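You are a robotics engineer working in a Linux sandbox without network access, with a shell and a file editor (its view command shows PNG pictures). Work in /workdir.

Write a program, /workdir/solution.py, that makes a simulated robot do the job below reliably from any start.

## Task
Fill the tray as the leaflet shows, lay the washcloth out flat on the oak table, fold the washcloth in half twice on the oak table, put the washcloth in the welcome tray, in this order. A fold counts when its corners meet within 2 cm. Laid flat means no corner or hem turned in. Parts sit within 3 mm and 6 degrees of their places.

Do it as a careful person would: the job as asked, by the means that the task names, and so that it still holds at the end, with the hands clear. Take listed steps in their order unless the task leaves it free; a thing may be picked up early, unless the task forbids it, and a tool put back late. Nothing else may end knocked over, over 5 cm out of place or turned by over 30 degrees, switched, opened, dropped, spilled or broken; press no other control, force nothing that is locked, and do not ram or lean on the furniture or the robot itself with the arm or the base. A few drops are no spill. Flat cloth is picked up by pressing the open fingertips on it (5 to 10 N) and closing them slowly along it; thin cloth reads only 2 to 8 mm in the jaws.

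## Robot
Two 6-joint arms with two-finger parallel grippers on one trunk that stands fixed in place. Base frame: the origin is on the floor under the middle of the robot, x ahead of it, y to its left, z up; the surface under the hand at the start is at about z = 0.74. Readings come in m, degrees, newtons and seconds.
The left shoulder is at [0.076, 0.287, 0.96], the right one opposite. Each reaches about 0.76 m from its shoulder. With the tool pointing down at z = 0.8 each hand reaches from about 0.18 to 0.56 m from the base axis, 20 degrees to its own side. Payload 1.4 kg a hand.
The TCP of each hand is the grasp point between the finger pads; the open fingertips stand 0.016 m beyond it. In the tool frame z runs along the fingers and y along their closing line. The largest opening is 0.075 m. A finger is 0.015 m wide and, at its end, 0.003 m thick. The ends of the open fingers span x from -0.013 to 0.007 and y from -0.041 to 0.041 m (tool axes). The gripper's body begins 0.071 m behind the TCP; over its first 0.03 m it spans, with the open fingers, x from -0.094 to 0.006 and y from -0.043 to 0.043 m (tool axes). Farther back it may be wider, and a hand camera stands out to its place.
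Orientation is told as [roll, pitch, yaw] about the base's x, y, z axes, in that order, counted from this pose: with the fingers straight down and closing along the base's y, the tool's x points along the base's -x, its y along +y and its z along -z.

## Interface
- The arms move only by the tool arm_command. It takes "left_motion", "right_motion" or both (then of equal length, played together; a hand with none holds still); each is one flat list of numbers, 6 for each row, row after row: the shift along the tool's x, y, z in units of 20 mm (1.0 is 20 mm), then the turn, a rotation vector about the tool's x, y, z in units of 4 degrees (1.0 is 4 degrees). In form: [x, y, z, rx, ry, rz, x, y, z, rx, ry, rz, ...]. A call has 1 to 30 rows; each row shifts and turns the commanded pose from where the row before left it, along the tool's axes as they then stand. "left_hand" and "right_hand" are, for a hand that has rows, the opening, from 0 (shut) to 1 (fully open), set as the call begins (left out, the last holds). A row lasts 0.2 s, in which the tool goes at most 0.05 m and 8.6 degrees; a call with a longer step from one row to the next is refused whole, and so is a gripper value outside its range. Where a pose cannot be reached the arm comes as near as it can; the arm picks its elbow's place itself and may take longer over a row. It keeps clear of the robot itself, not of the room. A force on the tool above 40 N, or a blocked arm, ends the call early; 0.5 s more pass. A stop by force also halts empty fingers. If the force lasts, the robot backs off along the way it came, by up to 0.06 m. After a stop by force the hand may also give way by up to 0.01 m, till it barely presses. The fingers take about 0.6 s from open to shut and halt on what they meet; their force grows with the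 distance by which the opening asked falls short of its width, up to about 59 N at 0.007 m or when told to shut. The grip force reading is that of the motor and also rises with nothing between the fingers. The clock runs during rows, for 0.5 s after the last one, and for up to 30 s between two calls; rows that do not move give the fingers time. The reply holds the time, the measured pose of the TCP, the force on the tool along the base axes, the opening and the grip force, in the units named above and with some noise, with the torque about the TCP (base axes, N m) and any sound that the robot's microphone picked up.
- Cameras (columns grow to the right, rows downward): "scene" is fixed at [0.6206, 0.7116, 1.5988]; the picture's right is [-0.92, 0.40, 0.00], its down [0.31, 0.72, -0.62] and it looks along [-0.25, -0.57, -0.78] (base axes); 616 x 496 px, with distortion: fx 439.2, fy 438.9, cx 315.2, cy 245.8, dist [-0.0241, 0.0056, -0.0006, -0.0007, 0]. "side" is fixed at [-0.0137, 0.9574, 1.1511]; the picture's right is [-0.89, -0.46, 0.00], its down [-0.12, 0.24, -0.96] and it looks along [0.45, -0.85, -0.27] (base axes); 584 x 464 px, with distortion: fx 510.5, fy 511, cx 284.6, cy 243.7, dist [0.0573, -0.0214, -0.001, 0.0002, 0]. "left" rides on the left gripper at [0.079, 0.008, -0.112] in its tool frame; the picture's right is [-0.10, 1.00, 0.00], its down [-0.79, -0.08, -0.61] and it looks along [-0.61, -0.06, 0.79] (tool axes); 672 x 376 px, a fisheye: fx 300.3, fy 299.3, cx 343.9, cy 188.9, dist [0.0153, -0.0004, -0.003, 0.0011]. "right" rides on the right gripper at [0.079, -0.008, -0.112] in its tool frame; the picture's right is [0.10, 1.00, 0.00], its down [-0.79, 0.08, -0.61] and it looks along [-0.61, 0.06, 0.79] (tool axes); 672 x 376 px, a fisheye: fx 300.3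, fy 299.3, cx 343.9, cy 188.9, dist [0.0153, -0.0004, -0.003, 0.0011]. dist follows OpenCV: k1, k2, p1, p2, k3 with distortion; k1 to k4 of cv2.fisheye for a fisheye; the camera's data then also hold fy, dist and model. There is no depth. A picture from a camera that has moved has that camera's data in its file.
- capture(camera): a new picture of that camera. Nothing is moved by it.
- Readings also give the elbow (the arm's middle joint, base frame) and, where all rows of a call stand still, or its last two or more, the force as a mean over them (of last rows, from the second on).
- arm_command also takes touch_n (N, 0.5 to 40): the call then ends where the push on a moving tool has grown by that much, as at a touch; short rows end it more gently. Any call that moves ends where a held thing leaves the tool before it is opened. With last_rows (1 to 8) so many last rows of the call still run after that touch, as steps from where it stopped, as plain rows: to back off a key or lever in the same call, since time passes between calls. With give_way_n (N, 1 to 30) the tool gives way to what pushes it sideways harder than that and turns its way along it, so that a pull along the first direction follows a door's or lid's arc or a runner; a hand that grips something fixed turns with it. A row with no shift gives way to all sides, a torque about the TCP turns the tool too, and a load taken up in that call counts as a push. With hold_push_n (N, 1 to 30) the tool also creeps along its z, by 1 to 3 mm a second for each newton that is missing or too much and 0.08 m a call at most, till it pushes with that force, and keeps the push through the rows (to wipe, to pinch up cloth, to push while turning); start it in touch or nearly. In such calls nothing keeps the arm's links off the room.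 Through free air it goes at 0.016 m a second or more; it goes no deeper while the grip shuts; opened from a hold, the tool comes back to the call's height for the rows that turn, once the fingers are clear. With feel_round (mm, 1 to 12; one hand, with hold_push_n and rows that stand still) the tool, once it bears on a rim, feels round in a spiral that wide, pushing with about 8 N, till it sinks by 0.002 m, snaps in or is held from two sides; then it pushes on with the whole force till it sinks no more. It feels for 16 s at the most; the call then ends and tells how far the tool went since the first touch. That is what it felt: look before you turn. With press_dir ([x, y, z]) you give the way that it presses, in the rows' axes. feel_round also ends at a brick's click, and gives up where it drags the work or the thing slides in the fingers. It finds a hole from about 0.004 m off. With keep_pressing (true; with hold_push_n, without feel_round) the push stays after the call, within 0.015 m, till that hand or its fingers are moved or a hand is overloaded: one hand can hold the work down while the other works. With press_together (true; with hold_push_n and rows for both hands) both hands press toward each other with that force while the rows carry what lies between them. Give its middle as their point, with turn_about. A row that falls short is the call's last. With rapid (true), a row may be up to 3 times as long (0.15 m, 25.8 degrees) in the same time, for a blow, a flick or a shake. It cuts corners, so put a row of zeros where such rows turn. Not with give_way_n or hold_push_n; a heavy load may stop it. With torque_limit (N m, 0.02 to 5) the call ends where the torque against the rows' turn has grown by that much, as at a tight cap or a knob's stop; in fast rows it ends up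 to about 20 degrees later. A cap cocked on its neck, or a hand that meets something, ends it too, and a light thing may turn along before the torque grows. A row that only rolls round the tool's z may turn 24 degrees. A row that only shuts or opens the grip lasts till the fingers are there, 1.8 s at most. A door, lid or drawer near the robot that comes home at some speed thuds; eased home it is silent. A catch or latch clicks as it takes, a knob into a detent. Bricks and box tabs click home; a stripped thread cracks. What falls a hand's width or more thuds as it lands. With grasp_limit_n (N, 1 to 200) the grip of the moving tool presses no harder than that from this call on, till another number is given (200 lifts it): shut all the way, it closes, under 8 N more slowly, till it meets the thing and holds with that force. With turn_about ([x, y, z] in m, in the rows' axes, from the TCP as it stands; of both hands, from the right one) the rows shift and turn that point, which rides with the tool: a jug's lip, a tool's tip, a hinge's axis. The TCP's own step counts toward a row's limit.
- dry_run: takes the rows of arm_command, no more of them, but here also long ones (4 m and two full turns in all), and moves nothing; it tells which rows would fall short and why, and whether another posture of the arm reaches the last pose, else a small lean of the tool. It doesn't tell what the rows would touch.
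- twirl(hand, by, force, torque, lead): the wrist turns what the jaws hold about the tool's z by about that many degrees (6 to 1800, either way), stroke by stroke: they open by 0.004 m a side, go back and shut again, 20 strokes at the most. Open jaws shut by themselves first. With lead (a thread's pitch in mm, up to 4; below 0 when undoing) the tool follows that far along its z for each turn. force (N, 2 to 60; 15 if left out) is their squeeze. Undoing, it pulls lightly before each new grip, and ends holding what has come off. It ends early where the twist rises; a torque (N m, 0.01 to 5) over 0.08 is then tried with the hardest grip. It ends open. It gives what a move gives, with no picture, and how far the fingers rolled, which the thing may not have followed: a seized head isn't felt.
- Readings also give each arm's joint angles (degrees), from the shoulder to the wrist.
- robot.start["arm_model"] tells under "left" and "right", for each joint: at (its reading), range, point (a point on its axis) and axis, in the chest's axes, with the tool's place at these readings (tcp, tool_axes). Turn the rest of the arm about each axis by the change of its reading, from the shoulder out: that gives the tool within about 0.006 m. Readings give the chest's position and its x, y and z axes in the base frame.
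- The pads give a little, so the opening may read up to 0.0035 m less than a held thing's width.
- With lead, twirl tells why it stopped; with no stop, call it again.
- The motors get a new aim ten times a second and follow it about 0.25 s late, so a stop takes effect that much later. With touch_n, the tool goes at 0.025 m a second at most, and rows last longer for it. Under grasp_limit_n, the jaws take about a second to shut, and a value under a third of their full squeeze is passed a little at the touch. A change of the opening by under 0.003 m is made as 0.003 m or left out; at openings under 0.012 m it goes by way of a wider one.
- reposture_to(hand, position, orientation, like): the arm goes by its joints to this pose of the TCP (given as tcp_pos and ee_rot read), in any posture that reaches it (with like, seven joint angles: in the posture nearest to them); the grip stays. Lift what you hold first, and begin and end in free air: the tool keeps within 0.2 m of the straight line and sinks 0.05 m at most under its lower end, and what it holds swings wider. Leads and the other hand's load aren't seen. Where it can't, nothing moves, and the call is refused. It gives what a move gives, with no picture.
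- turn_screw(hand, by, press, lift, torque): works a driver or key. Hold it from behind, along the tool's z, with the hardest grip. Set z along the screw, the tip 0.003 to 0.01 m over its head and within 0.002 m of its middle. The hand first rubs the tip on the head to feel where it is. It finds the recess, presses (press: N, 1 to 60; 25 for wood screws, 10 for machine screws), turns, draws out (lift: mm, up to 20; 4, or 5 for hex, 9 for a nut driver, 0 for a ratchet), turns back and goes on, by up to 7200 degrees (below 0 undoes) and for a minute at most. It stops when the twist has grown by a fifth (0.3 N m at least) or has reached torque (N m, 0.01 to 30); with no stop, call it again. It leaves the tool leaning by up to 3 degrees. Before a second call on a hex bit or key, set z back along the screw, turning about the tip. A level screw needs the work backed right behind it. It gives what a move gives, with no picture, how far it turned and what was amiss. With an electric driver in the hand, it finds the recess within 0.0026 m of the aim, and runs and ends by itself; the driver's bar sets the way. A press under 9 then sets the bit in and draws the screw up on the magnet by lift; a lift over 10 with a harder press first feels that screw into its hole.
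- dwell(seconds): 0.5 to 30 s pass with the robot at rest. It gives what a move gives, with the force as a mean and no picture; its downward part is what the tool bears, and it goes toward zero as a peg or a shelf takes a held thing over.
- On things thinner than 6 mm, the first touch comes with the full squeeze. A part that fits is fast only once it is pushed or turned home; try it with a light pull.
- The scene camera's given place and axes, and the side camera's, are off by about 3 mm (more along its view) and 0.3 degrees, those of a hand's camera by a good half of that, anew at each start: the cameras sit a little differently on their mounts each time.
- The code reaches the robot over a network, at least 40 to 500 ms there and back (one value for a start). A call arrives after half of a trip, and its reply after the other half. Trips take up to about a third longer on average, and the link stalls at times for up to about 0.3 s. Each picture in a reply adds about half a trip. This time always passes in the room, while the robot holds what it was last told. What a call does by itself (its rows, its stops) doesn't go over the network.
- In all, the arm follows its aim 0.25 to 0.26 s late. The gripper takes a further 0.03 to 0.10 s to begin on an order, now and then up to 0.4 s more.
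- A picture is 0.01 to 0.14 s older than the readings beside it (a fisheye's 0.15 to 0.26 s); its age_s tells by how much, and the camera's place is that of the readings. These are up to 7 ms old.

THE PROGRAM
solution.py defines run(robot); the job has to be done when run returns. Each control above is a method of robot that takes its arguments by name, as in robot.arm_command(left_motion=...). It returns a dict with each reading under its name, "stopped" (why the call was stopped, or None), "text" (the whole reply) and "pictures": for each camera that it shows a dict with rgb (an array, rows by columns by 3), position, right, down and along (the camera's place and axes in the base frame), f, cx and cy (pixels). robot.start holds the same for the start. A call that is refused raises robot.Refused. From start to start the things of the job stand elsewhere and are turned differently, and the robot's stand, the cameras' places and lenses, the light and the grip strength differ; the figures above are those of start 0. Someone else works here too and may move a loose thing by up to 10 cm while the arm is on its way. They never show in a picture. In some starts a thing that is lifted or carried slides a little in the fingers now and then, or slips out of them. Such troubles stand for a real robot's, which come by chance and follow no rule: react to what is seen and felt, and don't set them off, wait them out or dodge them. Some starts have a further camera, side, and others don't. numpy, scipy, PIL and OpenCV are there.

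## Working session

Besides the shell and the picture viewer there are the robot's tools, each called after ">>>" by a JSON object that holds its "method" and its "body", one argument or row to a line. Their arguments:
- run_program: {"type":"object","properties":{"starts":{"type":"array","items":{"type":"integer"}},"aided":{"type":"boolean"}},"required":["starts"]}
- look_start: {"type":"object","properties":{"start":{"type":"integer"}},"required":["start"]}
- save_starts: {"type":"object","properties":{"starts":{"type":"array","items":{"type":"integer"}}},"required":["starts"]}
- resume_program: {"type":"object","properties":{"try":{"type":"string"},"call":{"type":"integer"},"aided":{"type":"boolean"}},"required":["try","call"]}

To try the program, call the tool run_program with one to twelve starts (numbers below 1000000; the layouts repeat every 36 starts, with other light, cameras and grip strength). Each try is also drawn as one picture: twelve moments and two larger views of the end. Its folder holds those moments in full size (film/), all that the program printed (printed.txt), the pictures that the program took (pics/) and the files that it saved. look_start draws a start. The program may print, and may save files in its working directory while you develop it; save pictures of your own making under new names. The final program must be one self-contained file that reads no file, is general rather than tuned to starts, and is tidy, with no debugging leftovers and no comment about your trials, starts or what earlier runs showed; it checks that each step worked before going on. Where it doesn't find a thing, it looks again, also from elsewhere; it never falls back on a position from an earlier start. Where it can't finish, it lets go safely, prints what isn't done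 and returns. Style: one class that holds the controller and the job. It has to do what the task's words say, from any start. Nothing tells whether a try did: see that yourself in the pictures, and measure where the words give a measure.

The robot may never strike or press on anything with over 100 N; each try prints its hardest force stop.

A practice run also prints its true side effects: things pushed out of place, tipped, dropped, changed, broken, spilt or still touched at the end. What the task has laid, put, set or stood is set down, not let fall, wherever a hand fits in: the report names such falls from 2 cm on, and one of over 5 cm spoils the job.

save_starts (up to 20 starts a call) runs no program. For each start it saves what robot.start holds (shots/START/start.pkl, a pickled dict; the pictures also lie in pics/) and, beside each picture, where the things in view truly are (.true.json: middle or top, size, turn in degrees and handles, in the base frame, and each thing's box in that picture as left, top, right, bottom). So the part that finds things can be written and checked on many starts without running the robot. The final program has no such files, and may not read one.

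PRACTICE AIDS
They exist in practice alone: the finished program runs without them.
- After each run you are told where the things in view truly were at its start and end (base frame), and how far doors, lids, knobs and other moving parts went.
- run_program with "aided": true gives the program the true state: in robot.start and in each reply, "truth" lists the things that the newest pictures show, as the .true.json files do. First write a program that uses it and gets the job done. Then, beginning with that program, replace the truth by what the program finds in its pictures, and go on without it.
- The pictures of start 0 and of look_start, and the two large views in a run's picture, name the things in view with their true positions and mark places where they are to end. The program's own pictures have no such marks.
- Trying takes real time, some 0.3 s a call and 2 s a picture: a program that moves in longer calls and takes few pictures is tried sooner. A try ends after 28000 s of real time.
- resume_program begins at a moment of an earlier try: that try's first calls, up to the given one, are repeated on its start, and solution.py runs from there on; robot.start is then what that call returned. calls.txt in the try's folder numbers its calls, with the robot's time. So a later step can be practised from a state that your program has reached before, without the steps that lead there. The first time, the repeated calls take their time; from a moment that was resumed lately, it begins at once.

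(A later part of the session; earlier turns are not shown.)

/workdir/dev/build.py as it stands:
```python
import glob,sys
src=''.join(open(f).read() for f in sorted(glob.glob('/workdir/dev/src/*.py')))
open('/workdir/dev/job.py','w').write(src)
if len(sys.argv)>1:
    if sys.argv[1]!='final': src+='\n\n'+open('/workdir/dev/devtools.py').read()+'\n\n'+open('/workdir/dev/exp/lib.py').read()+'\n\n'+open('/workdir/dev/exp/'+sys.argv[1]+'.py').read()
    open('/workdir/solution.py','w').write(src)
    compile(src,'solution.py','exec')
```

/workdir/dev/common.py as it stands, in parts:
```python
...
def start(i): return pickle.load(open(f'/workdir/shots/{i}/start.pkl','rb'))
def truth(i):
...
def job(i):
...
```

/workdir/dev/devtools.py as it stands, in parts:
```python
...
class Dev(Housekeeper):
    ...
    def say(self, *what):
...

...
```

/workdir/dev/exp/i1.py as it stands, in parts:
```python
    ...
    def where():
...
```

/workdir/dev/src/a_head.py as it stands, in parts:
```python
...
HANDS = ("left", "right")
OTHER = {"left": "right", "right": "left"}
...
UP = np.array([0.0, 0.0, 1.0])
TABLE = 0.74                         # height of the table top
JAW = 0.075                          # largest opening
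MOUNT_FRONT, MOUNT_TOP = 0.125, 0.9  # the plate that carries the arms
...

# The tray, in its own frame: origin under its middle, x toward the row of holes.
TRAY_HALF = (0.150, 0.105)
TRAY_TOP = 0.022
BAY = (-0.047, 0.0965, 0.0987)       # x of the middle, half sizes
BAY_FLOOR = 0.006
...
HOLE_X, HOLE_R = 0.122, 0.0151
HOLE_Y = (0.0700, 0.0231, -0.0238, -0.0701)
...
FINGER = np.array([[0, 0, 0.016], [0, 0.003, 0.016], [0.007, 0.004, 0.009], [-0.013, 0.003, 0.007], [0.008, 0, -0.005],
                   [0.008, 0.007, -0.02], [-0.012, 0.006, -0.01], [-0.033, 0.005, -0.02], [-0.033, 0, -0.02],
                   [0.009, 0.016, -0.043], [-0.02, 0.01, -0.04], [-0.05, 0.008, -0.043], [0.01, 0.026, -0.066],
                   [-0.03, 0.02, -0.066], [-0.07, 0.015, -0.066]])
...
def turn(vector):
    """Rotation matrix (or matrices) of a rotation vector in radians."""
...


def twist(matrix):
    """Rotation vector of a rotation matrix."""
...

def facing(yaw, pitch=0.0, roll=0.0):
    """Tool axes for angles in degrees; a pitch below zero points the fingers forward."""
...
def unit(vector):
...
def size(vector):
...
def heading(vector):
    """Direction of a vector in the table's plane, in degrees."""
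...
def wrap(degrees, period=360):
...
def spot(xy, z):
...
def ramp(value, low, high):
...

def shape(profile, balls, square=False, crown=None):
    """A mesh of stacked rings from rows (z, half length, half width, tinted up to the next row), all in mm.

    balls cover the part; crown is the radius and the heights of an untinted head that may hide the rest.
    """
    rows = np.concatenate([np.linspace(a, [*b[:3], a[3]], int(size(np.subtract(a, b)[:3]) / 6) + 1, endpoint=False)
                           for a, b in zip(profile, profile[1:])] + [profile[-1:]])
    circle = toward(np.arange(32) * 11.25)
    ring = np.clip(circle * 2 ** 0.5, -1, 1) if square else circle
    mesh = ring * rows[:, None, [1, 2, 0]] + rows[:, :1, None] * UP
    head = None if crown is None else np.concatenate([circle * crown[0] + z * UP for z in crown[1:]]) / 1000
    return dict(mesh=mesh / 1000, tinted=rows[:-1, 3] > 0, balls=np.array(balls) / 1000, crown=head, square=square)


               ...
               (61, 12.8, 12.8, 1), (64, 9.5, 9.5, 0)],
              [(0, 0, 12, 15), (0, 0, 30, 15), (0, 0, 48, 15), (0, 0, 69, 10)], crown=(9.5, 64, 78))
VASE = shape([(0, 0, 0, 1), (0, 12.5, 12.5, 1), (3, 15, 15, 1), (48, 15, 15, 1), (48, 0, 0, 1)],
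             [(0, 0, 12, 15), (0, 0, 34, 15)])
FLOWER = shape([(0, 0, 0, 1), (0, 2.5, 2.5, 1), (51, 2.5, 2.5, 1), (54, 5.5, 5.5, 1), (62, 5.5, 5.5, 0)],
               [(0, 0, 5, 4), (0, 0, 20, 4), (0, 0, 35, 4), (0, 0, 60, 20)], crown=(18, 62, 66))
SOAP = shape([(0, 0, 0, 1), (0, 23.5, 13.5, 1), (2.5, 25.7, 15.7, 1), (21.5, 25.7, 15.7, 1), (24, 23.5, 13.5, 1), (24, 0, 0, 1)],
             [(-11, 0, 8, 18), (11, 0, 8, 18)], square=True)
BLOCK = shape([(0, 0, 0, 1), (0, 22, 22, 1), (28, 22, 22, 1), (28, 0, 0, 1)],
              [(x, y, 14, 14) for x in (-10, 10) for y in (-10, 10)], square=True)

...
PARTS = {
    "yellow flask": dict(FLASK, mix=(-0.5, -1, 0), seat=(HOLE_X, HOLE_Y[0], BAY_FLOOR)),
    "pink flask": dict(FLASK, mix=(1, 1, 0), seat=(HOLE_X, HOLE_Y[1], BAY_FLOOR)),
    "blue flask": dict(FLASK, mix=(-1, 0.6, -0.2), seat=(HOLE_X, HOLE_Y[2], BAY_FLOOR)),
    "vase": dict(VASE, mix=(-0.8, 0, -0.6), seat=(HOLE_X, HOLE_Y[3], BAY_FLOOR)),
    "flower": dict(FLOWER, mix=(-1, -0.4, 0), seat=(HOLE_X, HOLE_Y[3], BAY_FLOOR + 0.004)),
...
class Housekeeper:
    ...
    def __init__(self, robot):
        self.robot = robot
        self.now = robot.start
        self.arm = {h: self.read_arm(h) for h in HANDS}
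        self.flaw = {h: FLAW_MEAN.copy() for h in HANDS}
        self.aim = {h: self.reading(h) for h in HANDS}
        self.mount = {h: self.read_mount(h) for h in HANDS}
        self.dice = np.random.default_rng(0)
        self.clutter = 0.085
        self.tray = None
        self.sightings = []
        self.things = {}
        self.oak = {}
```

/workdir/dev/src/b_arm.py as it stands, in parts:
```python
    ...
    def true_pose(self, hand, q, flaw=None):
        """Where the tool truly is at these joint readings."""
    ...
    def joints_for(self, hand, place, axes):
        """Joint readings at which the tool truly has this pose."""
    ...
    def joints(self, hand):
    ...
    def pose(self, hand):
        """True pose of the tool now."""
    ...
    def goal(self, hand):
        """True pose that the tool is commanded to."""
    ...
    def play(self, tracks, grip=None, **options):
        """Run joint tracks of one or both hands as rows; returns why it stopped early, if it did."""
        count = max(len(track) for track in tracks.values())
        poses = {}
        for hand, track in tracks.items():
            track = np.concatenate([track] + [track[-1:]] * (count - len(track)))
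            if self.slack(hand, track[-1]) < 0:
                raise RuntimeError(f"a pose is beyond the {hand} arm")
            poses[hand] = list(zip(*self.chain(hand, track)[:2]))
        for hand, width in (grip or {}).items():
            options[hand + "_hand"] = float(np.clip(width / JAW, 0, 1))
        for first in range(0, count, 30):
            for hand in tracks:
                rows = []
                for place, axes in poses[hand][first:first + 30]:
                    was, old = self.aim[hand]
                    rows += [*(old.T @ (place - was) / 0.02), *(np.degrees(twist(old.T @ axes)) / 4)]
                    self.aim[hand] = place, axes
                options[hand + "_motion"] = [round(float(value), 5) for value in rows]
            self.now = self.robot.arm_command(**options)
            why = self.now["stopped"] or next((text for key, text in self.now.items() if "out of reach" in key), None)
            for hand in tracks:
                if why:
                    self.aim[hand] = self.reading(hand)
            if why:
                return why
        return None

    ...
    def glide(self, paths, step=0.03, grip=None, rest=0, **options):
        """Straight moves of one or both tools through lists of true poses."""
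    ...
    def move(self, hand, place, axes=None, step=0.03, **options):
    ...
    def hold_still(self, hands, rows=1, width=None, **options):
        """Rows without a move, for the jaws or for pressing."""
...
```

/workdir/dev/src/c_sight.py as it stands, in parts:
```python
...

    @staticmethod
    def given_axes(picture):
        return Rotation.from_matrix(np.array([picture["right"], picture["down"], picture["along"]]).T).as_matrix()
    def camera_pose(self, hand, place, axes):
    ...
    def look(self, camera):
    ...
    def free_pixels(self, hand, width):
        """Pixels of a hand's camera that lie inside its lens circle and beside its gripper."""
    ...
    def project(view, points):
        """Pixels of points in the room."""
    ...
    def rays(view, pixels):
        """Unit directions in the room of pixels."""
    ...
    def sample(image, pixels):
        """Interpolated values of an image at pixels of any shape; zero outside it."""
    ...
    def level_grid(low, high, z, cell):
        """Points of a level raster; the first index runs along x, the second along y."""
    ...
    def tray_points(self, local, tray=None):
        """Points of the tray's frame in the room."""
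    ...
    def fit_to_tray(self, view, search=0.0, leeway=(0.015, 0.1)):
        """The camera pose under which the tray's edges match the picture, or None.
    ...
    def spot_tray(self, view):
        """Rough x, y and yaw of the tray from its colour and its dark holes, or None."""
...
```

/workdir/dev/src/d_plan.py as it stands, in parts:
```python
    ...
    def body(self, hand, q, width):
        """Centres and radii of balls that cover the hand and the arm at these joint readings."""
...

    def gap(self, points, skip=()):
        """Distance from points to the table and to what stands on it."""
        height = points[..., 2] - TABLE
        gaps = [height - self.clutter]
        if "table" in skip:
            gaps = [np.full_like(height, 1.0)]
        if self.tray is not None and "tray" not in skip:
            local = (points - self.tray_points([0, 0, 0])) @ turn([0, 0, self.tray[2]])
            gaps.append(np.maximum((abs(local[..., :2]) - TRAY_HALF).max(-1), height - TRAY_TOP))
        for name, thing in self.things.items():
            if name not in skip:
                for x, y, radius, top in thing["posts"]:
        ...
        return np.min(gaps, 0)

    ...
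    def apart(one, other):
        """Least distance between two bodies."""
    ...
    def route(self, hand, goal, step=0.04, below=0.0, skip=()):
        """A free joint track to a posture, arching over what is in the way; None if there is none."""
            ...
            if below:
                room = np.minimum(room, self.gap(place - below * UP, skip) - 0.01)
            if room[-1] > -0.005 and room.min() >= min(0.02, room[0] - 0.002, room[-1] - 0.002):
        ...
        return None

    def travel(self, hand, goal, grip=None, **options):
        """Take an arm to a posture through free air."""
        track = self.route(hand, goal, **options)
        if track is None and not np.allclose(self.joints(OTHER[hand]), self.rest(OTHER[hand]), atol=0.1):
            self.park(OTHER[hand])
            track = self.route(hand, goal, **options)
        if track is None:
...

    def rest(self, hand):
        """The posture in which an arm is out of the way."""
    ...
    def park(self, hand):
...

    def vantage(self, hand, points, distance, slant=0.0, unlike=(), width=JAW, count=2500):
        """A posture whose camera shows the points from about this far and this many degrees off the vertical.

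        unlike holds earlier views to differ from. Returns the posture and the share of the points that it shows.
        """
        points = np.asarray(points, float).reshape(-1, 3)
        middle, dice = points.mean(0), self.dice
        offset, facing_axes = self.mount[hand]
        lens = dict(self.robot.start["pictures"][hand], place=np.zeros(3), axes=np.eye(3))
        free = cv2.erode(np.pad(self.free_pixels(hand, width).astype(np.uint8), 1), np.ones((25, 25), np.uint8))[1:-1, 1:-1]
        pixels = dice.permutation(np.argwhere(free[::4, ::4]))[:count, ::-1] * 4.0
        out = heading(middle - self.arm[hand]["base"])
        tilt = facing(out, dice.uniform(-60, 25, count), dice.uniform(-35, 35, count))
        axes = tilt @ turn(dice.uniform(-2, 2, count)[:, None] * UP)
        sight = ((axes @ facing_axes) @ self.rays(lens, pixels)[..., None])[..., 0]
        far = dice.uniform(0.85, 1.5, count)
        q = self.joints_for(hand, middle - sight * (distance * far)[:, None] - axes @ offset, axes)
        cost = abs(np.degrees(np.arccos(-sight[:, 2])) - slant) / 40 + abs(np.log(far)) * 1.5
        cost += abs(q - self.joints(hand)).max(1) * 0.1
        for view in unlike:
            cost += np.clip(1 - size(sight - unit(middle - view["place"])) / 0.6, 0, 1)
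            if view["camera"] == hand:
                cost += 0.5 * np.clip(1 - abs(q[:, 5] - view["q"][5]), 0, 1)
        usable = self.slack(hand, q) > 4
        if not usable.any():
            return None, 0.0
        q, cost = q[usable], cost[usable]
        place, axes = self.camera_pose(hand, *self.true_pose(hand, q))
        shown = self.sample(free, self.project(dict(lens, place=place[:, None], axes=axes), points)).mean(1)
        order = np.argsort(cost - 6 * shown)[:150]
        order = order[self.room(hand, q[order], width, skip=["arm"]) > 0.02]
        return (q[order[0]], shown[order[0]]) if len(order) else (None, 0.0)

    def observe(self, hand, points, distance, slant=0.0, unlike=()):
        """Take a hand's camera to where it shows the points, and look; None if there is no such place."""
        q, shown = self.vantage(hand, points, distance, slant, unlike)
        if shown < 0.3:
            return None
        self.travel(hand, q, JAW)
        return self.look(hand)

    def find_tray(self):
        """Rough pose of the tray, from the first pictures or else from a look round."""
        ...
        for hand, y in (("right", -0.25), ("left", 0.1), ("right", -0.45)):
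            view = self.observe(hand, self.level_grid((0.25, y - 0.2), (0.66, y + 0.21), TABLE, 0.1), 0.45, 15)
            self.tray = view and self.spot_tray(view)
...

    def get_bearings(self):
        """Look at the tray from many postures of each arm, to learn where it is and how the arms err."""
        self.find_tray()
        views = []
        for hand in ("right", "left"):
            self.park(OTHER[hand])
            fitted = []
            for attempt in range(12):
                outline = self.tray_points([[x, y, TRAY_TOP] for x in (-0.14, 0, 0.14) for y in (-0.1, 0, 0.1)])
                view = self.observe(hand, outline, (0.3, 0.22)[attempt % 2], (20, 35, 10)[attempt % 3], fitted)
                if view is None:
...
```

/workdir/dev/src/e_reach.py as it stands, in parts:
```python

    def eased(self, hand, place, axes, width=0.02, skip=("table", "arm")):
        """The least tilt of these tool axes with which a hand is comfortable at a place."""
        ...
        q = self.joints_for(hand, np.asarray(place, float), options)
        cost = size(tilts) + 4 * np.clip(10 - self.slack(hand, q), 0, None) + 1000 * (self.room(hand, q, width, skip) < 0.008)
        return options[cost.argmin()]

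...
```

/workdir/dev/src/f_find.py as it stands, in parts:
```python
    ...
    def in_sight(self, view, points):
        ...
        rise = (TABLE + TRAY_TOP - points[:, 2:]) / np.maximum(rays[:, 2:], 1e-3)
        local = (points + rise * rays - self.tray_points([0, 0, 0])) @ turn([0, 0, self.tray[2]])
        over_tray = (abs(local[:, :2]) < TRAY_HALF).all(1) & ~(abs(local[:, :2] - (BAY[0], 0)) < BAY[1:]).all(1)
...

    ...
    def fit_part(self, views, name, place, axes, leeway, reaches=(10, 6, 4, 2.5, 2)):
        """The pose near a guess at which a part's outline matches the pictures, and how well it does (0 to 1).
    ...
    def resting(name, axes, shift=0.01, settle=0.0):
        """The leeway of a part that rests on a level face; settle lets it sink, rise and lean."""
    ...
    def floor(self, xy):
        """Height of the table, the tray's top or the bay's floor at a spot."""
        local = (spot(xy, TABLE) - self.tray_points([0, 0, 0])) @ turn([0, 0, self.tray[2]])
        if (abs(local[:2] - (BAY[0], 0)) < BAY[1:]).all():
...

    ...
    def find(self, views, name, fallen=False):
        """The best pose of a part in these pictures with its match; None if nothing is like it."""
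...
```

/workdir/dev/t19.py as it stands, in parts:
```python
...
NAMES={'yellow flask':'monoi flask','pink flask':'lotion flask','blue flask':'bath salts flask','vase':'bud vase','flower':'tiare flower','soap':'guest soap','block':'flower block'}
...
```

View /workdir/v/a.png

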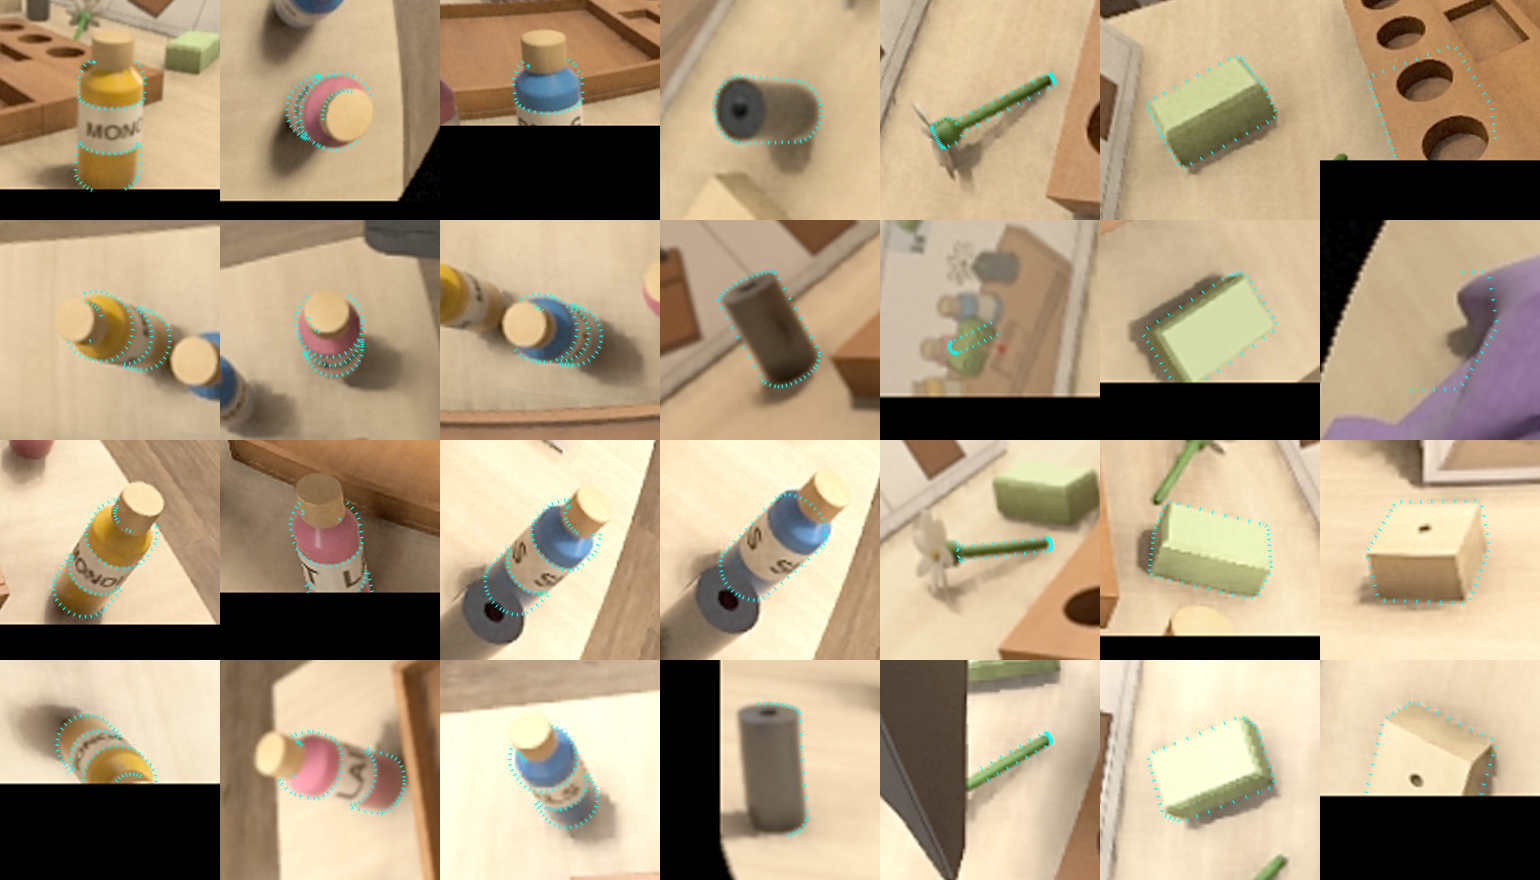

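```bash
cd /workdir/dev; python3 - <<'E'
s=open('src/d_plan.py').read()
a=s.index("    def gap("); b=s.index("    @staticmethod\n    def apart")
s=s[:a]+'''    def ground(self, points):
        """Distance from points to the table and the tray."""
        height = points[..., 2] - TABLE
        if self.tray is None:
            return height
        local = self.tray_local(points)
        solid = np.maximum((abs(local[..., :2]) - TRAY_HALF).max(-1), height - TRAY_TOP)
        bay = np.maximum((abs(local[..., :2] - (BAY[0], 0)) - BAY[1:]).max(-1), BAY_FLOOR - height)
        return np.minimum(height, np.maximum(solid, -bay))

    def gap(self, points, skip=()):
        """Distance from points to the things that are known to stand on the table."""
        gaps = np.ones(points.shape[:-1])
        for name, thing in self.things.items():
            for x, y, radius, top in thing["posts"] * (name not in skip):
                gaps = np.minimum(gaps, np.maximum(np.hypot(points[..., 0] - x, points[..., 1] - y) - radius, points[..., 2] - top))
        return gaps

    def room(self, hand, q, width=None, skip=(), low=False):
        """Free distance round an arm at these joint readings; below zero where it touches or cannot go.

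        Unless low, it has to keep above everything that may stand on the table.
        """
        points, radii = self.body(hand, q, self.width(hand) if width is None else width)
        if low:
            ground = self.ground(points)
            gaps = np.where((radii == 0) & (ground > 0), 1, ground)
        else:
            gaps = points[..., 2] - TABLE - CLUTTER
        gaps = np.minimum(np.minimum(gaps, self.gap(points, skip)), np.maximum(points[..., 0] - MOUNT_FRONT, points[..., 2] - MOUNT_TOP))
        for arm in self.arm.values():
            pedestal = np.maximum(size(points[..., :2] - arm["base"][:2]) - 0.06, points[..., 2] - arm["base"][2] - 0.05)
            gaps = np.minimum(gaps, pedestal)
        gaps = np.minimum(gaps, self.backdrop + 0.25 * (points[..., 2] - TABLE) - points[..., 0])
        room = (gaps - radii).min(-1)
        if "arm" not in skip:
            other = OTHER[hand]
            room = np.minimum(room, self.apart((points, radii), self.body(other, self.joints(other), self.width(other))) - 0.02)
        return np.minimum(room, (self.slack(hand, q) - 1.5) / 100)

'''+s[b:]
s=s.replace("room = np.minimum(room, self.gap(place - below * UP, skip) - 0.01)","room = np.minimum(room, place[:, 2] - below - TABLE - CLUTTER + 0.01)")
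s=s.replace('''    def travel(self, hand, goal, grip=None, **options):
        """Take an arm to a posture through free air."""
        track = self.route(hand, goal, **options)
        if track is None and not np.allclose(self.joints(OTHER[hand]), self.rest(OTHER[hand]), atol=0.1):
            self.park(OTHER[hand])
''','''    def travel(self, hand, goal, grip=None, **options):
        """Take an arm to a posture through free air; the other one makes way unless it is at work."""
        track = self.route(hand, goal, **options)
        if track is None and OTHER[hand] not in self.busy:
            self.park(OTHER[hand])
''')
a=s.index("    def vantage("); b=s.index("    def find_tray")
s=s[:a]+'''    def vantage(self, hand, points, distance, slant=0.0, unlike=(), width=JAW, count=2500):
        """A posture whose camera shows the points from about this far and this many degrees off the vertical.

        unlike holds earlier views to differ from. Returns its cost, the posture and the share of the points shown.
        """
        points = np.asarray(points, float).reshape(-1, 3)
        middle, dice = points.mean(0), self.dice
        offset, facing_axes = self.mount[hand]
        lens = dict(self.robot.start["pictures"][hand], place=np.zeros(3), axes=np.eye(3))
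        free = cv2.erode(np.pad(self.free_pixels(hand, width).astype(np.uint8), 1), np.ones((25, 25), np.uint8))[1:-1, 1:-1]
        pixels = dice.permutation(np.argwhere(free[::4, ::4]))[:count, ::-1] * 4.0
        out = heading(middle - self.arm[hand]["base"])
        tilt = facing(out, dice.uniform(-60, 25, count), dice.uniform(-35, 35, count))
        axes = tilt @ turn(dice.uniform(-2, 2, count)[:, None] * UP)
        sight = ((axes @ facing_axes) @ self.rays(lens, pixels)[..., None])[..., 0]
        far = dice.uniform(0.85, 1.5, count)
        q = self.joints_for(hand, middle - sight * (distance * far)[:, None] - axes @ offset, axes)
        cost = abs(np.degrees(np.arccos(-sight[:, 2])) - slant) / 40 + abs(np.log(far)) * 1.5
        cost += abs(q - self.joints(hand)).max(1) * 0.1
        for view in unlike:
            cost += np.clip(1 - size(sight - unit(middle - view["place"])) / 0.6, 0, 1)
            if view["camera"] == hand:
                cost += 0.5 * np.clip(1 - abs(q[:, 5] - view["q"][5]), 0, 1)
        usable = self.slack(hand, q) > 4
        if not usable.any():
            return np.inf, None, 0.0
        q, cost = q[usable], cost[usable]
        place, axes = self.camera_pose(hand, *self.true_pose(hand, q))
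        shown = self.sample(free, self.project(dict(lens, place=place[:, None], axes=axes), points)).mean(1)
        cost += 4 * (1 - shown)
        order = np.argsort(cost)[:300]
        order = order[self.room(hand, q[order], width, skip=["arm"] * (OTHER[hand] not in self.busy)) > 0.02]
        return (cost[order[0]], q[order[0]], shown[order[0]]) if len(order) else (np.inf, None, 0.0)

    def observe(self, hands, points, distance, slant=0.0, unlike=()):
        """Take the better placed of these hands to where its camera shows the points, and look; None if neither can."""
        options = {hand: self.vantage(hand, points, distance, slant, unlike) for hand in hands if hand not in self.busy}
        hand = min(options, key=lambda hand: options[hand][0] + 0.2 * (hand != self.last_moved))
        _, q, shown = options[hand]
        if shown < 0.3:
            return None
        if OTHER[hand] not in self.busy:
            self.park(OTHER[hand])
        self.travel(hand, q, JAW)
        return self.look(hand)

    @staticmethod
    def patch(middle, half, z=TABLE):
        """Points that span a level square or rectangle."""
        return spot(middle, z) + np.array(list(itertools.product((-1, 0, 1), (-1, 0, 1), [0]))) * spot(np.ones(2) * half, 0)

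'''+s[b:]
s=s.replace('self.observe(hand, self.level_grid((0.25, y - 0.2), (0.66, y + 0.21), TABLE, 0.1), 0.45, 15)','self.observe([hand], self.patch((0.45, y), 0.2), 0.45, 15)')
s=s.replace('self.observe(hand, outline,','self.observe([hand], outline,')
s=s.replace('''            self.park(OTHER[hand])
            fitted = []''','''            fitted = []''')
s=s.replace('''        self.find_tray()
        views = []''','''        self.find_tray()
        self.backdrop = self.tray[0] + 0.34
        views = []''')
open('src/d_plan.py','w').write(s)

s=open('src/a_head.py').read()
s=s.replace("        self.clutter = 0.085\n","        self.last_moved = None\n        self.busy = set()\n        self.backdrop = 1.0\n")
s=s.replace("JAW = 0.075 ","CLUTTER = 0.085                      # nothing loose on it stands higher\nJAW = 0.075 ")
s=s.replace('''seat=(HOLE_X, HOLE_Y[0], BAY_FLOOR))''','''seat=(HOLE_X, HOLE_Y[0], BAY_FLOOR))''')
s=s.replace('''def shape(profile, balls, square=False, crown=None):''','''def shape(profile, balls, grip, square=False, crown=None):''')
s=s.replace('''    balls cover the part; crown is the radius and the heights of an untinted head that may hide the rest.''','''    balls cover the part; grip is the height at which it is held; crown is the radius and the heights of an
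    untinted head that may hide the rest.''')
s=s.replace('''balls=np.array(balls) / 1000, crown=head, square=square)''','''balls=np.array(balls) / 1000, grip=grip / 1000,
                crown=head, square=square)''')
s=s.replace("(0, 0, 69, 10)], crown","(0, 0, 69, 10)], 48, crown").replace("(0, 0, 34, 15)])","(0, 0, 34, 15)], 37)").replace("(0, 0, 60, 20)], crown","(0, 0, 60, 20)], 64, crown")
s=s.replace("(11, 0, 8, 18)], square","(11, 0, 8, 18)], 17, square").replace("for y in (-10, 10)], square","for y in (-10, 10)], 20, square")
open('src/a_head.py','w').write(s)

s=open('src/b_arm.py').read()
s=s.replace('''        poses = {}
        for hand, track in tracks.items():
''','''        poses = {}
        for hand, track in tracks.items():
            self.last_moved = hand
''')
s+='''
    def settle(self, hand, place, axes, within=0.0007, tries=5):
        """Shift the command until the tool is read to be at a place in spite of the joints' friction."""
        for _ in range(tries):
            miss = place - self.pose(hand)[0]
            if size(miss[:2]) < within and abs(miss[2]) < 2.5 * within:
                return
            aim = self.goal(hand)[0]
            if size(aim + miss - place) > 0.012:
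                return
            self.steer(hand, [(aim + 0.4 * miss, axes), (aim + 0.8 * miss, axes)])

    def steer(self, hand, path, step=0.03, **options):
        """Straight moves of one tool, which nothing is expected to stop."""
        why = self.glide({hand: path}, step, **options)
        if why:
            raise RuntimeError(f"the {hand} arm was stopped: {why}")
'''
open('src/b_arm.py','w').write(s)

s=open('src/c_sight.py').read()
s=s.replace('''    @staticmethod
    def tray_edges''','''    def tray_local(self, points):
        """Points of the room in the tray's frame."""
        return (points - self.tray_points([0, 0, 0])) @ turn([0, 0, self.tray[2]])

    @staticmethod
    def tray_edges''')
open('src/c_sight.py','w').write(s)
s=open('src/f_find.py').read()
s=s.replace("(points + rise * rays - self.tray_points([0, 0, 0])) @ turn([0, 0, self.tray[2]])","self.tray_local(points + rise * rays)")
s=s.replace("(spot(xy, TABLE) - self.tray_points([0, 0, 0])) @ turn([0, 0, self.tray[2]])","self.tray_local(spot(xy, TABLE))")
open('src/f_find.py','w').write(s)
s=open('src/e_reach.py').read()
s=s.replace('''width=0.02, skip=("table", "arm")):''','''width=0.02, skip=("arm",)):''').replace("self.room(hand, q, width, skip) < 0.008","self.room(hand, q, width, skip, low=True) < 0.005")
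open('src/e_reach.py','w').write(s)
E
cat > src/g_parts.py <<'E'

    # ------------------------------------------------------------------ keeping track of the parts

    def note(self, name, place, axes):
        """Remember where a part rests."""
        balls = PARTS[name]["balls"]
        posts = [(x, y, r, z + r) for (x, y, z), r in zip(place + balls[:, :3] @ axes.T, balls[:, 3])]
        self.things[name] = dict(place=place, axes=axes, posts=posts)

    def middle(self, name):
        thing = self.things[name]
        return thing["place"] + thing["axes"] @ PARTS[name]["balls"][:, :3].mean(0)

    def surroundings(self):
        """Patches of the table round the tray."""
        return [self.patch(self.tray_points([x, y, 0]), half, TABLE + 0.02) for x, y, half in (
            (0.02, 0.27, (0.13, 0.15)), (0.2, 0.27, (0.11, 0.15)), (0.22, 0.05, (0.09, 0.15)),
            (0.17, -0.13, (0.14, 0.09)), (-0.06, -0.16, (0.14, 0.06)))]

    def survey(self, views):
        """Look round the tray and note all parts that can be made out."""
        views = views + [self.observe(HANDS, patch, 0.3, 15) for patch in self.surroundings()]
        views = [view for view in views if view is not None]
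        for name in PARTS:
            found = self.find(views, name)
            if found and found[2] > SURE:
                self.note(name, *found[:2])

    def search(self, name):
        """Find a part anew, standing or fallen: first about where it was, then all round the tray."""
        last = self.things.pop(name, None)
        patches = [self.patch(last["place"], 0.11, TABLE + 0.02)] * 2 if last else []
        views = []
        for patch in patches + 2 * (self.surroundings() + [self.patch(self.tray, 0.14)]):
            views.append(self.observe(HANDS, patch, 0.28, 15, views))
            views = [view for view in views if view is not None]
            found = self.find(views, name, fallen=True)
            if found and found[2] > SURE / 2:
                closer = self.observe(HANDS, self.patch(found[0], 0.06, found[0][2] + 0.02), 0.22, 30, views)
                views += [closer] * (closer is not None)
                found = self.find(views, name, fallen=True)
                if found and found[2] > SURE:
                    return self.note(name, *found[:2])
        raise RuntimeError(f"the {name} is not to be seen")

    def track(self, view, name, reach=12):
        """Correct a part's pose from a new picture; False if it is not about where it was."""
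        thing = self.things[name]
        place, axes, match = self.fit_part([view], name, thing["place"], thing["axes"], self.resting(name, thing["axes"]),
                                           (reach, reach / 2, 4, 2.5, 2))
        if match > FAIR:
            self.note(name, spot(place, thing["place"][2]), turn(twist(axes @ thing["axes"].T) * UP) @ thing["axes"])
        return match > FAIR

    def track_tray(self, view, pivot, search=0.0):
        """Correct the tray's pose from a hand's picture, most exactly about a point of it; False if it does not match."""
        fit = self.fit_to_tray(view, search)
        if fit is None:
            return False
        change = view["axes"] @ fit["axes"].T
        found = view["place"] + change @ (self.tray_points(pivot) - fit["place"])
        yaw = self.tray[2] + twist(change)[2]
        self.tray = np.r_[(found - turn([0, 0, yaw]) @ pivot)[:2], yaw]
        for name in self.seated:
            self.note(name, *self.seat(name))
        return True

    def refind_tray(self):
        """Look at the whole tray, which may have been moved."""
        views = []
        for _ in range(4):
            view = self.observe(HANDS, self.patch(self.tray, 0.17), 0.36, 15, views)
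            if view is not None:
                views.append(view)
                if self.track_tray(view, np.zeros(3), 2):
                    return
                known, rough = self.tray, self.spot_tray(view)
                self.tray = known if rough is None else rough
                if self.track_tray(view, np.zeros(3), 4):
                    return
                self.tray = known
        raise RuntimeError("the tray cannot be made out")

    def seat(self, name):
        """The pose that a part is to have in the tray."""
        return self.tray_points(PARTS[name]["seat"]), turn([0, 0, self.tray[2] + np.pi / 2])

    # ------------------------------------------------------------------ planning grasps

    def grasps(self, name, final):
        """Tool places and axes with which a part can be taken as it rests, its width in the jaws, and costs.

        A flower is held by its head for the vase and by its stem to be laid elsewhere.
        """
        part, place, axes = PARTS[name], self.things[name]["place"], self.things[name]["axes"]
        upright, floor = axes[2, 2] > 0.9, self.floor(self.middle(name))
        point, clear, options = place + part["grip"] * axes[:, 2], 0.003, []
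        pitches = np.arange(-55, 46, 5)
        if part["square"]:
            local = part["mesh"].reshape(-1, 3)
            point = spot(place + axes @ local.mean(0), (place + local @ axes.T)[:, 2].max() - 0.007)
            clear = 0.012
            for k, flip in itertools.product(np.flatnonzero(abs(axes[2]) < 0.5), (90, -90)):
                options += [(point, facing(heading(axes[:, k]) + flip, pitch), np.ptp(local[:, k]), 0) for pitch in pitches]
        elif upright or final or name != "flower":
            yaws = range(0, 360, 10) if upright else heading(axes[:, 2]) + np.array([0, 180])
            options = [(point, facing(yaw, pitch), 0.041 if name == "flower" else 0.03, 0) for yaw in yaws for pitch in pitches]
        else:
            for along, flip, pitch, roll, skew in itertools.product((0.022, 0.043), (0, 180), pitches[:-5], range(-36, 37, 12), range(-30, 31, 15)):
                tool = turn(np.radians(roll) * axes[:, 2]) @ facing(heading(axes[:, 2]) + flip, pitch)
                x, _, z = ((0.063 - along) * axes[:, 2] - np.outer([0, 0.022], unit(tool[:, 2] - axes[:, 2] * (tool[:, 2] @ axes[:, 2])))).dot(tool).T
                if (x > 0.013).all() or (x < -0.02 + 0.8 * z).all():
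                    options.append((place + along * axes[:, 2], turn(np.radians(skew) * UP) @ tool, 0.005, abs(roll) / 40 + abs(skew) / 30))
        points, tools, widths, costs = (np.array(column) for column in zip(*options))
        tips = (tools[:, 2, :1] * FINGER[:4, 0] + tools[:, 2, 2:] * FINGER[:4, 2]).min(1) - abs(tools[:, 2, 1]) * (widths / 2 + MARGIN + 0.003)
        back = np.clip((floor + clear - points[:, 2] - tips) / -tools[:, 2, 2], 0, None)
        costs = costs + np.where(back < 0.0125 + 0.003 * part["square"], 20 * back, np.inf) + abs(np.degrees(np.arcsin(tools[:, 2, 0])) + 25) / 60
        return points - back[:, None] * tools[..., 2], tools, widths, costs

    @staticmethod
    def retreat(tools):
        """The direction in which a tool comes to a grasp and leaves it."""
        return unit(0.35 * UP - tools[..., 2])

    def strain(self, hand, places, tools, opening, skip):
        """Cost of tool poses at the table, with the way there and up; infinite where they cannot be had."""
        shifts = np.stack([0 * places, 0.025 * self.retreat(tools), 0.05 * self.retreat(tools), 0 * places + 0.04 * UP])
        q = self.joints_for(hand, places + shifts, np.broadcast_to(tools, (4,) + tools.shape))
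        slack = self.slack(hand, q).min(0)
        cost = np.where(slack > 2.5, 1.5 * ramp(slack, 14, 2) ** 2 + (q[0, :, 4] - np.pi / 2) ** 2 + 0.1 * abs(q[0, :, 5]), np.inf)
        for width in np.unique(opening[np.isfinite(cost)]):
            some = np.isfinite(cost) & (opening == width)
            room = self.room(hand, q[:3, some], width, [*skip, "arm"], low=True).min(0)
            cost[some] += np.where(room > 0.001, 2 * ramp(room, 0.015, 0) ** 2, np.inf)
        return cost

    def plan(self, name, targets, hands=HANDS, final=False):
        """The easiest grasp that takes a part to one of these (place, axes, cost); None if none does."""
        place, axes = self.things[name]["place"], self.things[name]["axes"]
        places, tools, widths, costs = self.grasps(name, final)
        ends, turns, extras = (np.array(column) for column in zip(*targets))
        changes, best = turns @ axes.T, dict(cost=np.inf)
        for hand in hands:
            taking = costs + self.strain(hand, places, tools, widths + 2 * MARGIN, [name])
            good = np.argsort(taking)[:min(250, np.isfinite(taking).sum())]
            if len(good):
                g, t = (index.ravel() for index in np.meshgrid(good, np.arange(len(targets))))
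                there = ends[t] + (changes[t] @ (places[g] - place)[..., None])[..., 0]
                total = taking[g] + extras[t] + self.strain(hand, there, changes[t] @ tools[g], widths[g] + 2 * RELEASE,
                                                            [name] + ["vase"] * (name == "flower" and final))
                k = total.argmin()
                if total[k] < best["cost"]:
                    best = dict(cost=total[k], name=name, hand=hand, width=widths[g[k]], offset=(places[g[k]] - place) @ axes,
                                tool=axes.T @ tools[g[k]], place=ends[t[k]], axes=turns[t[k]], then=changes[t[k]] @ tools[g[k]])
        return best if "hand" in best else None

    @staticmethod
    def turned(name, axes):
        """All axes of a part that count as the same as these."""
        if name == "soap":
            return [axes * signs for signs in ((1, 1, 1), (-1, -1, 1), (1, -1, -1), (-1, 1, -1))]
        return [axes @ turn(np.radians(yaw) * UP) for yaw in range(0, 360, 10)]

    def plan_to_seat(self, name):
        place, axes = self.seat(name)
        flip = 0.024 * UP
        return self.plan(name, [(place + flip * (option[2, 2] < 0), option, 0) for option in self.turned(name, axes)], final=True)

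    def plan_to_bay(self, name):
        """A plan that lays a part in the tray's bay, as near as can be to the way in which it is best taken for its seat."""
        part, now = PARTS[name], self.things[name]["axes"]
        local = part["mesh"].reshape(-1, 3)
        targets = []
        for x, y in itertools.product((-0.045, 0), (-0.045, 0, 0.045)):
            middle = self.tray_points([BAY[0] + x, y, BAY_FLOOR])
            if self.gap(middle, [name]) < 0.045:
                continue
            out = heading(middle - self.arm["right"]["base"])
            for axes, yaw in itertools.product([now] + [np.eye(3)] * (name != "flower" and abs(now[2, 2]) < 0.9), range(0, 360, 15)):
                axes = turn(np.radians(yaw) * UP) @ axes
                standing = abs(axes[2, 2]) > 0.9
                if part["square"]:
                    cost = abs(wrap(heading(axes[:, 0]) - out - 90, 180)) / 20
                else:
                    cost = 0 if standing else abs(wrap(heading(axes[:, 2]) - out)) / 20
                cost += 3 * (not standing and name != "flower") + 5 * size(middle - self.arm["right"]["base"])
                points = local @ axes.T
                targets.append((middle - spot((points.max(0) + points.min(0)) / 2, points[:, 2].min()), axes, cost))
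        return self.plan(name, targets) if targets else None

    # ------------------------------------------------------------------ taking and setting down

    def clear_pose(self, hand, place, axes, way=UP, below=0.0):
        """The first pose along a way from this one in which the hand and its load are above the clutter."""
        for far in np.arange(0.05, 0.3, 0.01):
            there = place + far * way
            if there[2] - max(below, 0.03) > TABLE + CLUTTER + 0.005:
                tool = self.eased(hand, there, axes, JAW)
                if self.room(hand, self.joints_for(hand, there, tool), JAW, ["arm"]) > 0.01:
                    return there, tool
        raise RuntimeError(f"no room over the table for the {hand} hand")

    def take(self, plan):
        """Grasp and lift a part as planned; False, with the hand clear again, if it is not where it was thought to be."""
        name, hand = plan["name"], plan["hand"]

        def grasp():
            thing = self.things[name]
            return thing["place"] + thing["axes"] @ plan["offset"], thing["axes"] @ plan["tool"]

        planned, tool = grasp()
        way = self.retreat(tool)
        self.park(OTHER[hand])
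        self.travel(hand, self.joints_for(hand, *self.clear_pose(hand, planned, tool, way)), plan["width"] + 2 * MARGIN)
        if not self.track(self.look(hand), name) or size(grasp()[0] - planned) > 0.015:
            return False
        place, tool = grasp()
        self.steer(hand, [(place + 0.045 * way, tool)], 0.02)
        if not self.track(self.look(hand), name) or size(grasp()[0] - planned) > 0.015:
            self.rise(hand)
            return False
        place, tool = grasp()
        self.steer(hand, [(place + 0.01 * way, tool), (place, tool)], 0.015)
        self.settle(hand, place, tool, 0.0015, 2)
        self.hold_still([hand], 2, 0.0, grasp_limit_n=8 if name == "flower" else 25)
        self.track(self.look(hand), name)
        place, tool = self.pose(hand)
        thing = self.things[name]
        self.load = dict(name=name, hand=hand, width=self.width(hand), place=(thing["place"] - place) @ tool, axes=tool.T @ thing["axes"])
        self.busy.add(hand)
        if not max(plan["width"] - 0.008, 0.001) < self.width(hand) < plan["width"] + 0.007:
            raise RuntimeError(f"the jaws missed the {name}")
        place, tool = self.goal(hand)
        self.steer(hand, [(place + 0.035 * UP, tool)], 0.012)
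        self.steer(hand, [self.clear_pose(hand, place, tool, below=self.hang())], 0.02)
        del self.things[name]
        return True

    def load_pose(self, place, tool):
        """Pose of the held part for a pose of the tool."""
        return place + tool @ self.load["place"], tool @ self.load["axes"]

    def hang(self):
        """How far the held part reaches from the TCP."""
        return size(self.load["place"]) + 0.01

    def check_load(self, view):
        """Correct the part's pose in the jaws from that hand's picture."""
        load, (place, tool) = self.load, view["tool"]
        leeway = np.kron(np.eye(2), tool) * [0.005, 0.001, 0.005, 0.02, 0.12, 0.02]
        found, axes, match = self.fit_part([view], load["name"], *self.load_pose(place, tool), leeway, (20, 12, 6, 4, 2.5, 2))
        if match < FAIR or self.width(load["hand"]) < load["width"] / 2:
            raise RuntimeError(f"the {load['name']} has slipped")
        load["place"], load["axes"] = (found - place) @ tool, tool.T @ axes

    def tool_for(self, place, axes, tool):
        """The tool pose near these tool axes that gives the held part this pose; a round part keeps its spin."""
        held = tool @ self.load["axes"]
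        if PARTS[self.load["name"]]["square"]:
            tool = axes @ self.load["axes"].T
        else:
            tool = turn(np.cross(held[:, 2], axes[:, 2])) @ tool
        return place - tool @ self.load["place"], tool

    def carry(self, plan):
        """Bring the held part over its target, and see that it is still in the jaws."""
        hand = plan["hand"]
        place, tool = self.tool_for(plan["place"], plan["axes"], plan["then"])
        self.travel(hand, self.joints_for(hand, *self.clear_pose(hand, place, tool, below=self.hang())), step=0.03, below=self.hang())
        view = self.look(hand)
        self.check_load(view)
        return view

    def release(self):
        """Open the jaws a little and take the hand away from what it held."""
        hand, name, width = self.load["hand"], self.load["name"], self.width(self.load["hand"])
        place, tool = self.pose(hand)
        self.note(name, *self.load_pose(place, tool))
        self.load = None
        self.busy.discard(hand)
        self.steer(hand, [(place + 0.3 * (self.goal(hand)[0] - place), tool)])
        self.hold_still([hand], 1, width + 2 * RELEASE + 0.001)
        self.steer(hand, [(self.goal(hand)[0] + 0.045 * self.retreat(tool), tool)], 0.012)
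        view = self.look(hand)
        self.rise(hand)
        return view

    def rise(self, hand):
        """Take an empty hand above the clutter."""
        if self.room(hand, self.joints(hand), skip=["arm"]) < 0.005:
            place, tool = self.goal(hand)
            self.steer(hand, [self.clear_pose(hand, place - 0.03 * UP, tool)])

    def set_down(self, plan):
        """Stand or lay the held part on a level face."""
        hand, name = plan["hand"], plan["name"]
        self.carry(plan)
        place, tool = self.tool_for(plan["place"], plan["axes"], plan["then"])
        self.steer(hand, [(place + 0.035 * UP, tool)], 0.025)
        self.steer(hand, [(place + 0.006 * UP, tool)], 0.012)
        self.settle(hand, place + 0.006 * UP, tool, 0.002, 2)
        self.steer(hand, [(self.goal(hand)[0] - (self.pose(hand)[0][2] - place[2] + 0.002) * UP, tool)], 0.004)
        view = self.release()
        self.note(name, spot(self.things[name]["place"], plan["place"][2]), plan["axes"])
        self.track(view, name)

    def insert(self, plan):
        """Lower the held part into its seat, trying a little nearer and farther if it lands on the rim."""
        hand, name = plan["hand"], plan["name"]
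        seat = np.array(PARTS[name]["seat"])
        rim = spot(seat, 0.054 if name == "flower" else TRAY_TOP)
        spin, flip = turn([0, 0, -self.tray[2]]) @ plan["axes"], plan["place"][2] - TABLE - seat[2]

        def tool_at(local):
            return self.tool_for(self.tray_points(local) + flip * UP, turn([0, 0, self.tray[2]]) @ spin, plan["then"])

        self.carry(plan)
        known = self.tray
        if not self.track_tray(self.look(hand), rim, 2) or size(self.tray - known) > 0.02:
            self.refind_tray()
        self.steer(hand, [tool_at(rim + 0.025 * UP)], 0.02)
        for nearer in (0.001, 0.004, -0.002, 0.002, 0.007, -0.005):
            view = self.look(hand)
            self.check_load(view)
            self.track_tray(view, rim)
            place, tool = tool_at(rim + 0.004 * UP)
            place -= nearer * (name != "flower" or nearer != 0.001) * unit(spot(-tool[:, 0], 0))
            self.steer(hand, [(place, tool)], 0.012)
            self.settle(hand, place, tool)
            self.steer(hand, [(self.goal(hand)[0] - (self.pose(hand)[0][2] - place[2] + 0.013) * UP, tool)], 0.004, rest=1)
            view = self.look(hand)
            self.check_load(view)
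            depth = tool_at(rim)[0][2] - self.pose(hand)[0][2]
            self.say("insert", name, nearer, "depth", depth, "at", (self.tray_local(self.load_pose(*self.pose(hand))[0]) - rim) * 1000)
            if depth > 0.0035:
                break
            self.steer(hand, [(place + 0.005 * UP, tool)], 0.012)
        else:
            raise RuntimeError(f"the {name} does not go into its place")
        for _ in range(3):
            left = self.pose(hand)[0][2] - tool_at(seat)[0][2]
            if left < 0.0012:
                break
            self.steer(hand, [(self.goal(hand)[0] - (left + 0.002) * UP, tool)], 0.005)
        self.say("left", self.pose(hand)[0][2] - tool_at(seat)[0][2])
        return self.release()

    def sits(self, view, name):
        """Whether a picture shows a part in its seat."""
        place, axes = self.seat(name)
        found, axes, match = self.fit_part([view], name, place, axes, self.resting(name, axes, 0.001, 0.004), (14, 8, 4, 2.5, 2))
        self.say("sits", name, match, (found - place) * 1000, np.degrees(np.arccos(axes[2, 2])))
        return match > FAIR and size(found - place) < 0.004 and axes[2, 2] > np.cos(np.radians(6))

    def recover(self):
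        """After a mishap: lower whatever is still held until it rests, let go, and clear the table."""
        if self.load:
            hand = self.load["hand"]
            if self.width(hand) > self.load["width"] / 2 and self.width(hand) > 0.001:
                place, tool = self.goal(hand)
                foot = self.load_pose(*self.pose(hand))[0]
                self.move(hand, place - max(foot[2] - TABLE + 0.003, 0.003) * UP, step=0.005, touch_n=8)
            self.release()
        self.busy.clear()
        for hand in HANDS:
            self.rise(hand)

    def fill(self, name):
        """Get a part into its seat, by way of the bay where it has to be taken anew."""
        lost = name not in self.things
        for _ in range(9):
            try:
                if lost:
                    self.search(name)
                plan = self.plan_to_seat(name)
                direct = plan is not None and (plan["cost"] < 4 or self.floor(self.middle(name)) > TABLE)
                plan = plan if direct else self.plan_to_bay(name) or plan
                if plan is None:
                    raise RuntimeError(f"the {name} cannot be grasped")
                self.say("plan", name, direct, plan["hand"], plan["cost"], "pitch", np.degrees(np.arcsin(plan["then"][2, 0])), "yaw", heading(-plan["then"][:, 0]))
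                lost = not self.take(plan)
                if not lost and self.floor(plan["place"]) < TABLE + TRAY_TOP:
                    self.set_down(plan)
                elif not lost:
                    if self.sits(self.insert(plan), name):
                        self.seated.append(name)
                        return self.note(name, *self.seat(name))
                    lost = True
            except RuntimeError as trouble:
                self.say(trouble)
                self.recover()
                lost = True
        raise RuntimeError(f"the {name} is not in its place")
E
python3 - <<'E'
s=open('/workdir/dev/src/a_head.py').read()
s=s.replace("        self.oak = {}\n","        self.oak = {}\n        self.seated = []\n        self.load = None\n")
s=s.replace("\n# The tray, in its own frame","MARGIN, RELEASE = 0.010, 0.004       # room for each finger when taking and when letting go\nSURE, FAIR = 0.45, 0.3               # how well an outline has to match when found and when followed\n\n# The tray, in its own frame")
open('/workdir/dev/src/a_head.py','w').write(s)
E
python3 build.py
cat > t20.py <<'E'
from common import *; from job import *
import time
from t19 import NAMES
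for i in range(36):
    H=job(i);T=truth(i); t=np.array(T['welcome tray top']['top'][:2])+[.047,0]; H.tray=np.r_[t,0]; H.backdrop=t[0]+.34
    for n,tn in NAMES.items():
        if tn not in T: continue
        c=np.array(T[tn]['centre']); A=turn([0,0,np.radians(T[tn]['yaw'])])
        if n=='flower' and T[tn]['tilt']>10:
            A=turn([0,0,np.radians(T[tn]['yaw']-95)])@turn([0,np.radians(75),0]); H.note(n,c-.0335*A[:,2],A)
        else: H.note(n,spot(c,TABLE),A)
    s=f'{i:2d}'; t0=time.time()
    for n in list(NAMES)[:-1]:
        s+=' | '
        for k in range(4):
            p=H.plan_to_seat(n)
            if p and (p['cost']<4 or k): s+=f"{p['hand'][0]}{p['cost']:.1f} p{np.degrees(np.arcsin(p['then'][2,0])):.0f} y{heading(-p['then'][:,0]):.0f}"; break
            p=H.plan_to_bay(n)
            if not p: s+='FAIL'; break
            s+=f"{p['hand'][0]}{p['cost']:.1f}>"; H.note(n,p['place'],p['axes'])
        H.note(n,*H.seat(n))
    print(s,'%.0fs'%(time.time()-t0),flush=True)
E
timeout 550 python3 t20.py
```

```text
 0 | r0.0 p-25 y24 | r0.6 p0 y-59 | r0.3 p-25 y75 | r0.7 p-35 y72 | r3.3>r1.5 p-65 y-10 | r2.8 p-30 y90 3s
 1 | r0.0 p-25 y19 | r0.4 p-25 y-3 | r0.6 p-25 y-6 | r0.6 p-25 y-6 | FAIL | r0.5 p-25 y-0 1s
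 2 | r0.0 p-25 y4 | r0.3 p-25 y74 | r0.3 p-20 y-70 | r0.3 p-20 y-74 | r0.8 p40 y-110 | r0.3 p-25 y-0 3s
 3 | r0.0 p-25 y13 | r0.4 p-25 y79 | r0.3 p-20 y-71 | r0.4 p-20 y-74 | r1.1 p30 y-100 | r1.3 p-40 y-0 3s
 4 | r0.0 p-25 y26 | r0.4 p-25 y73 | r0.4 p-25 y77 | r0.9 p-40 y64 | l1.8 p-60 y-70 | r0.3 p-25 y-0 2sTraceback (most recent call last):
  File "/workdir/dev/t20.py", line 18, in <module>
    p=H.plan_to_bay(n)
  File "/workdir/dev/job.py", line 1187, in plan_to_bay
    for axes, yaw in itertools.product([now] + [np.eye(3)] * (name != "flower" and abs(now[2, 2]) < 0.9), range(0, 360, 15)):
                                               ~~~~~~~~~~~~^~~~~~~~~~~~~~~~~~~~~~~~~~~~~~~~~~~~~~~~~~~~~
TypeError: can't multiply sequence by non-int of type 'numpy.bool'
```

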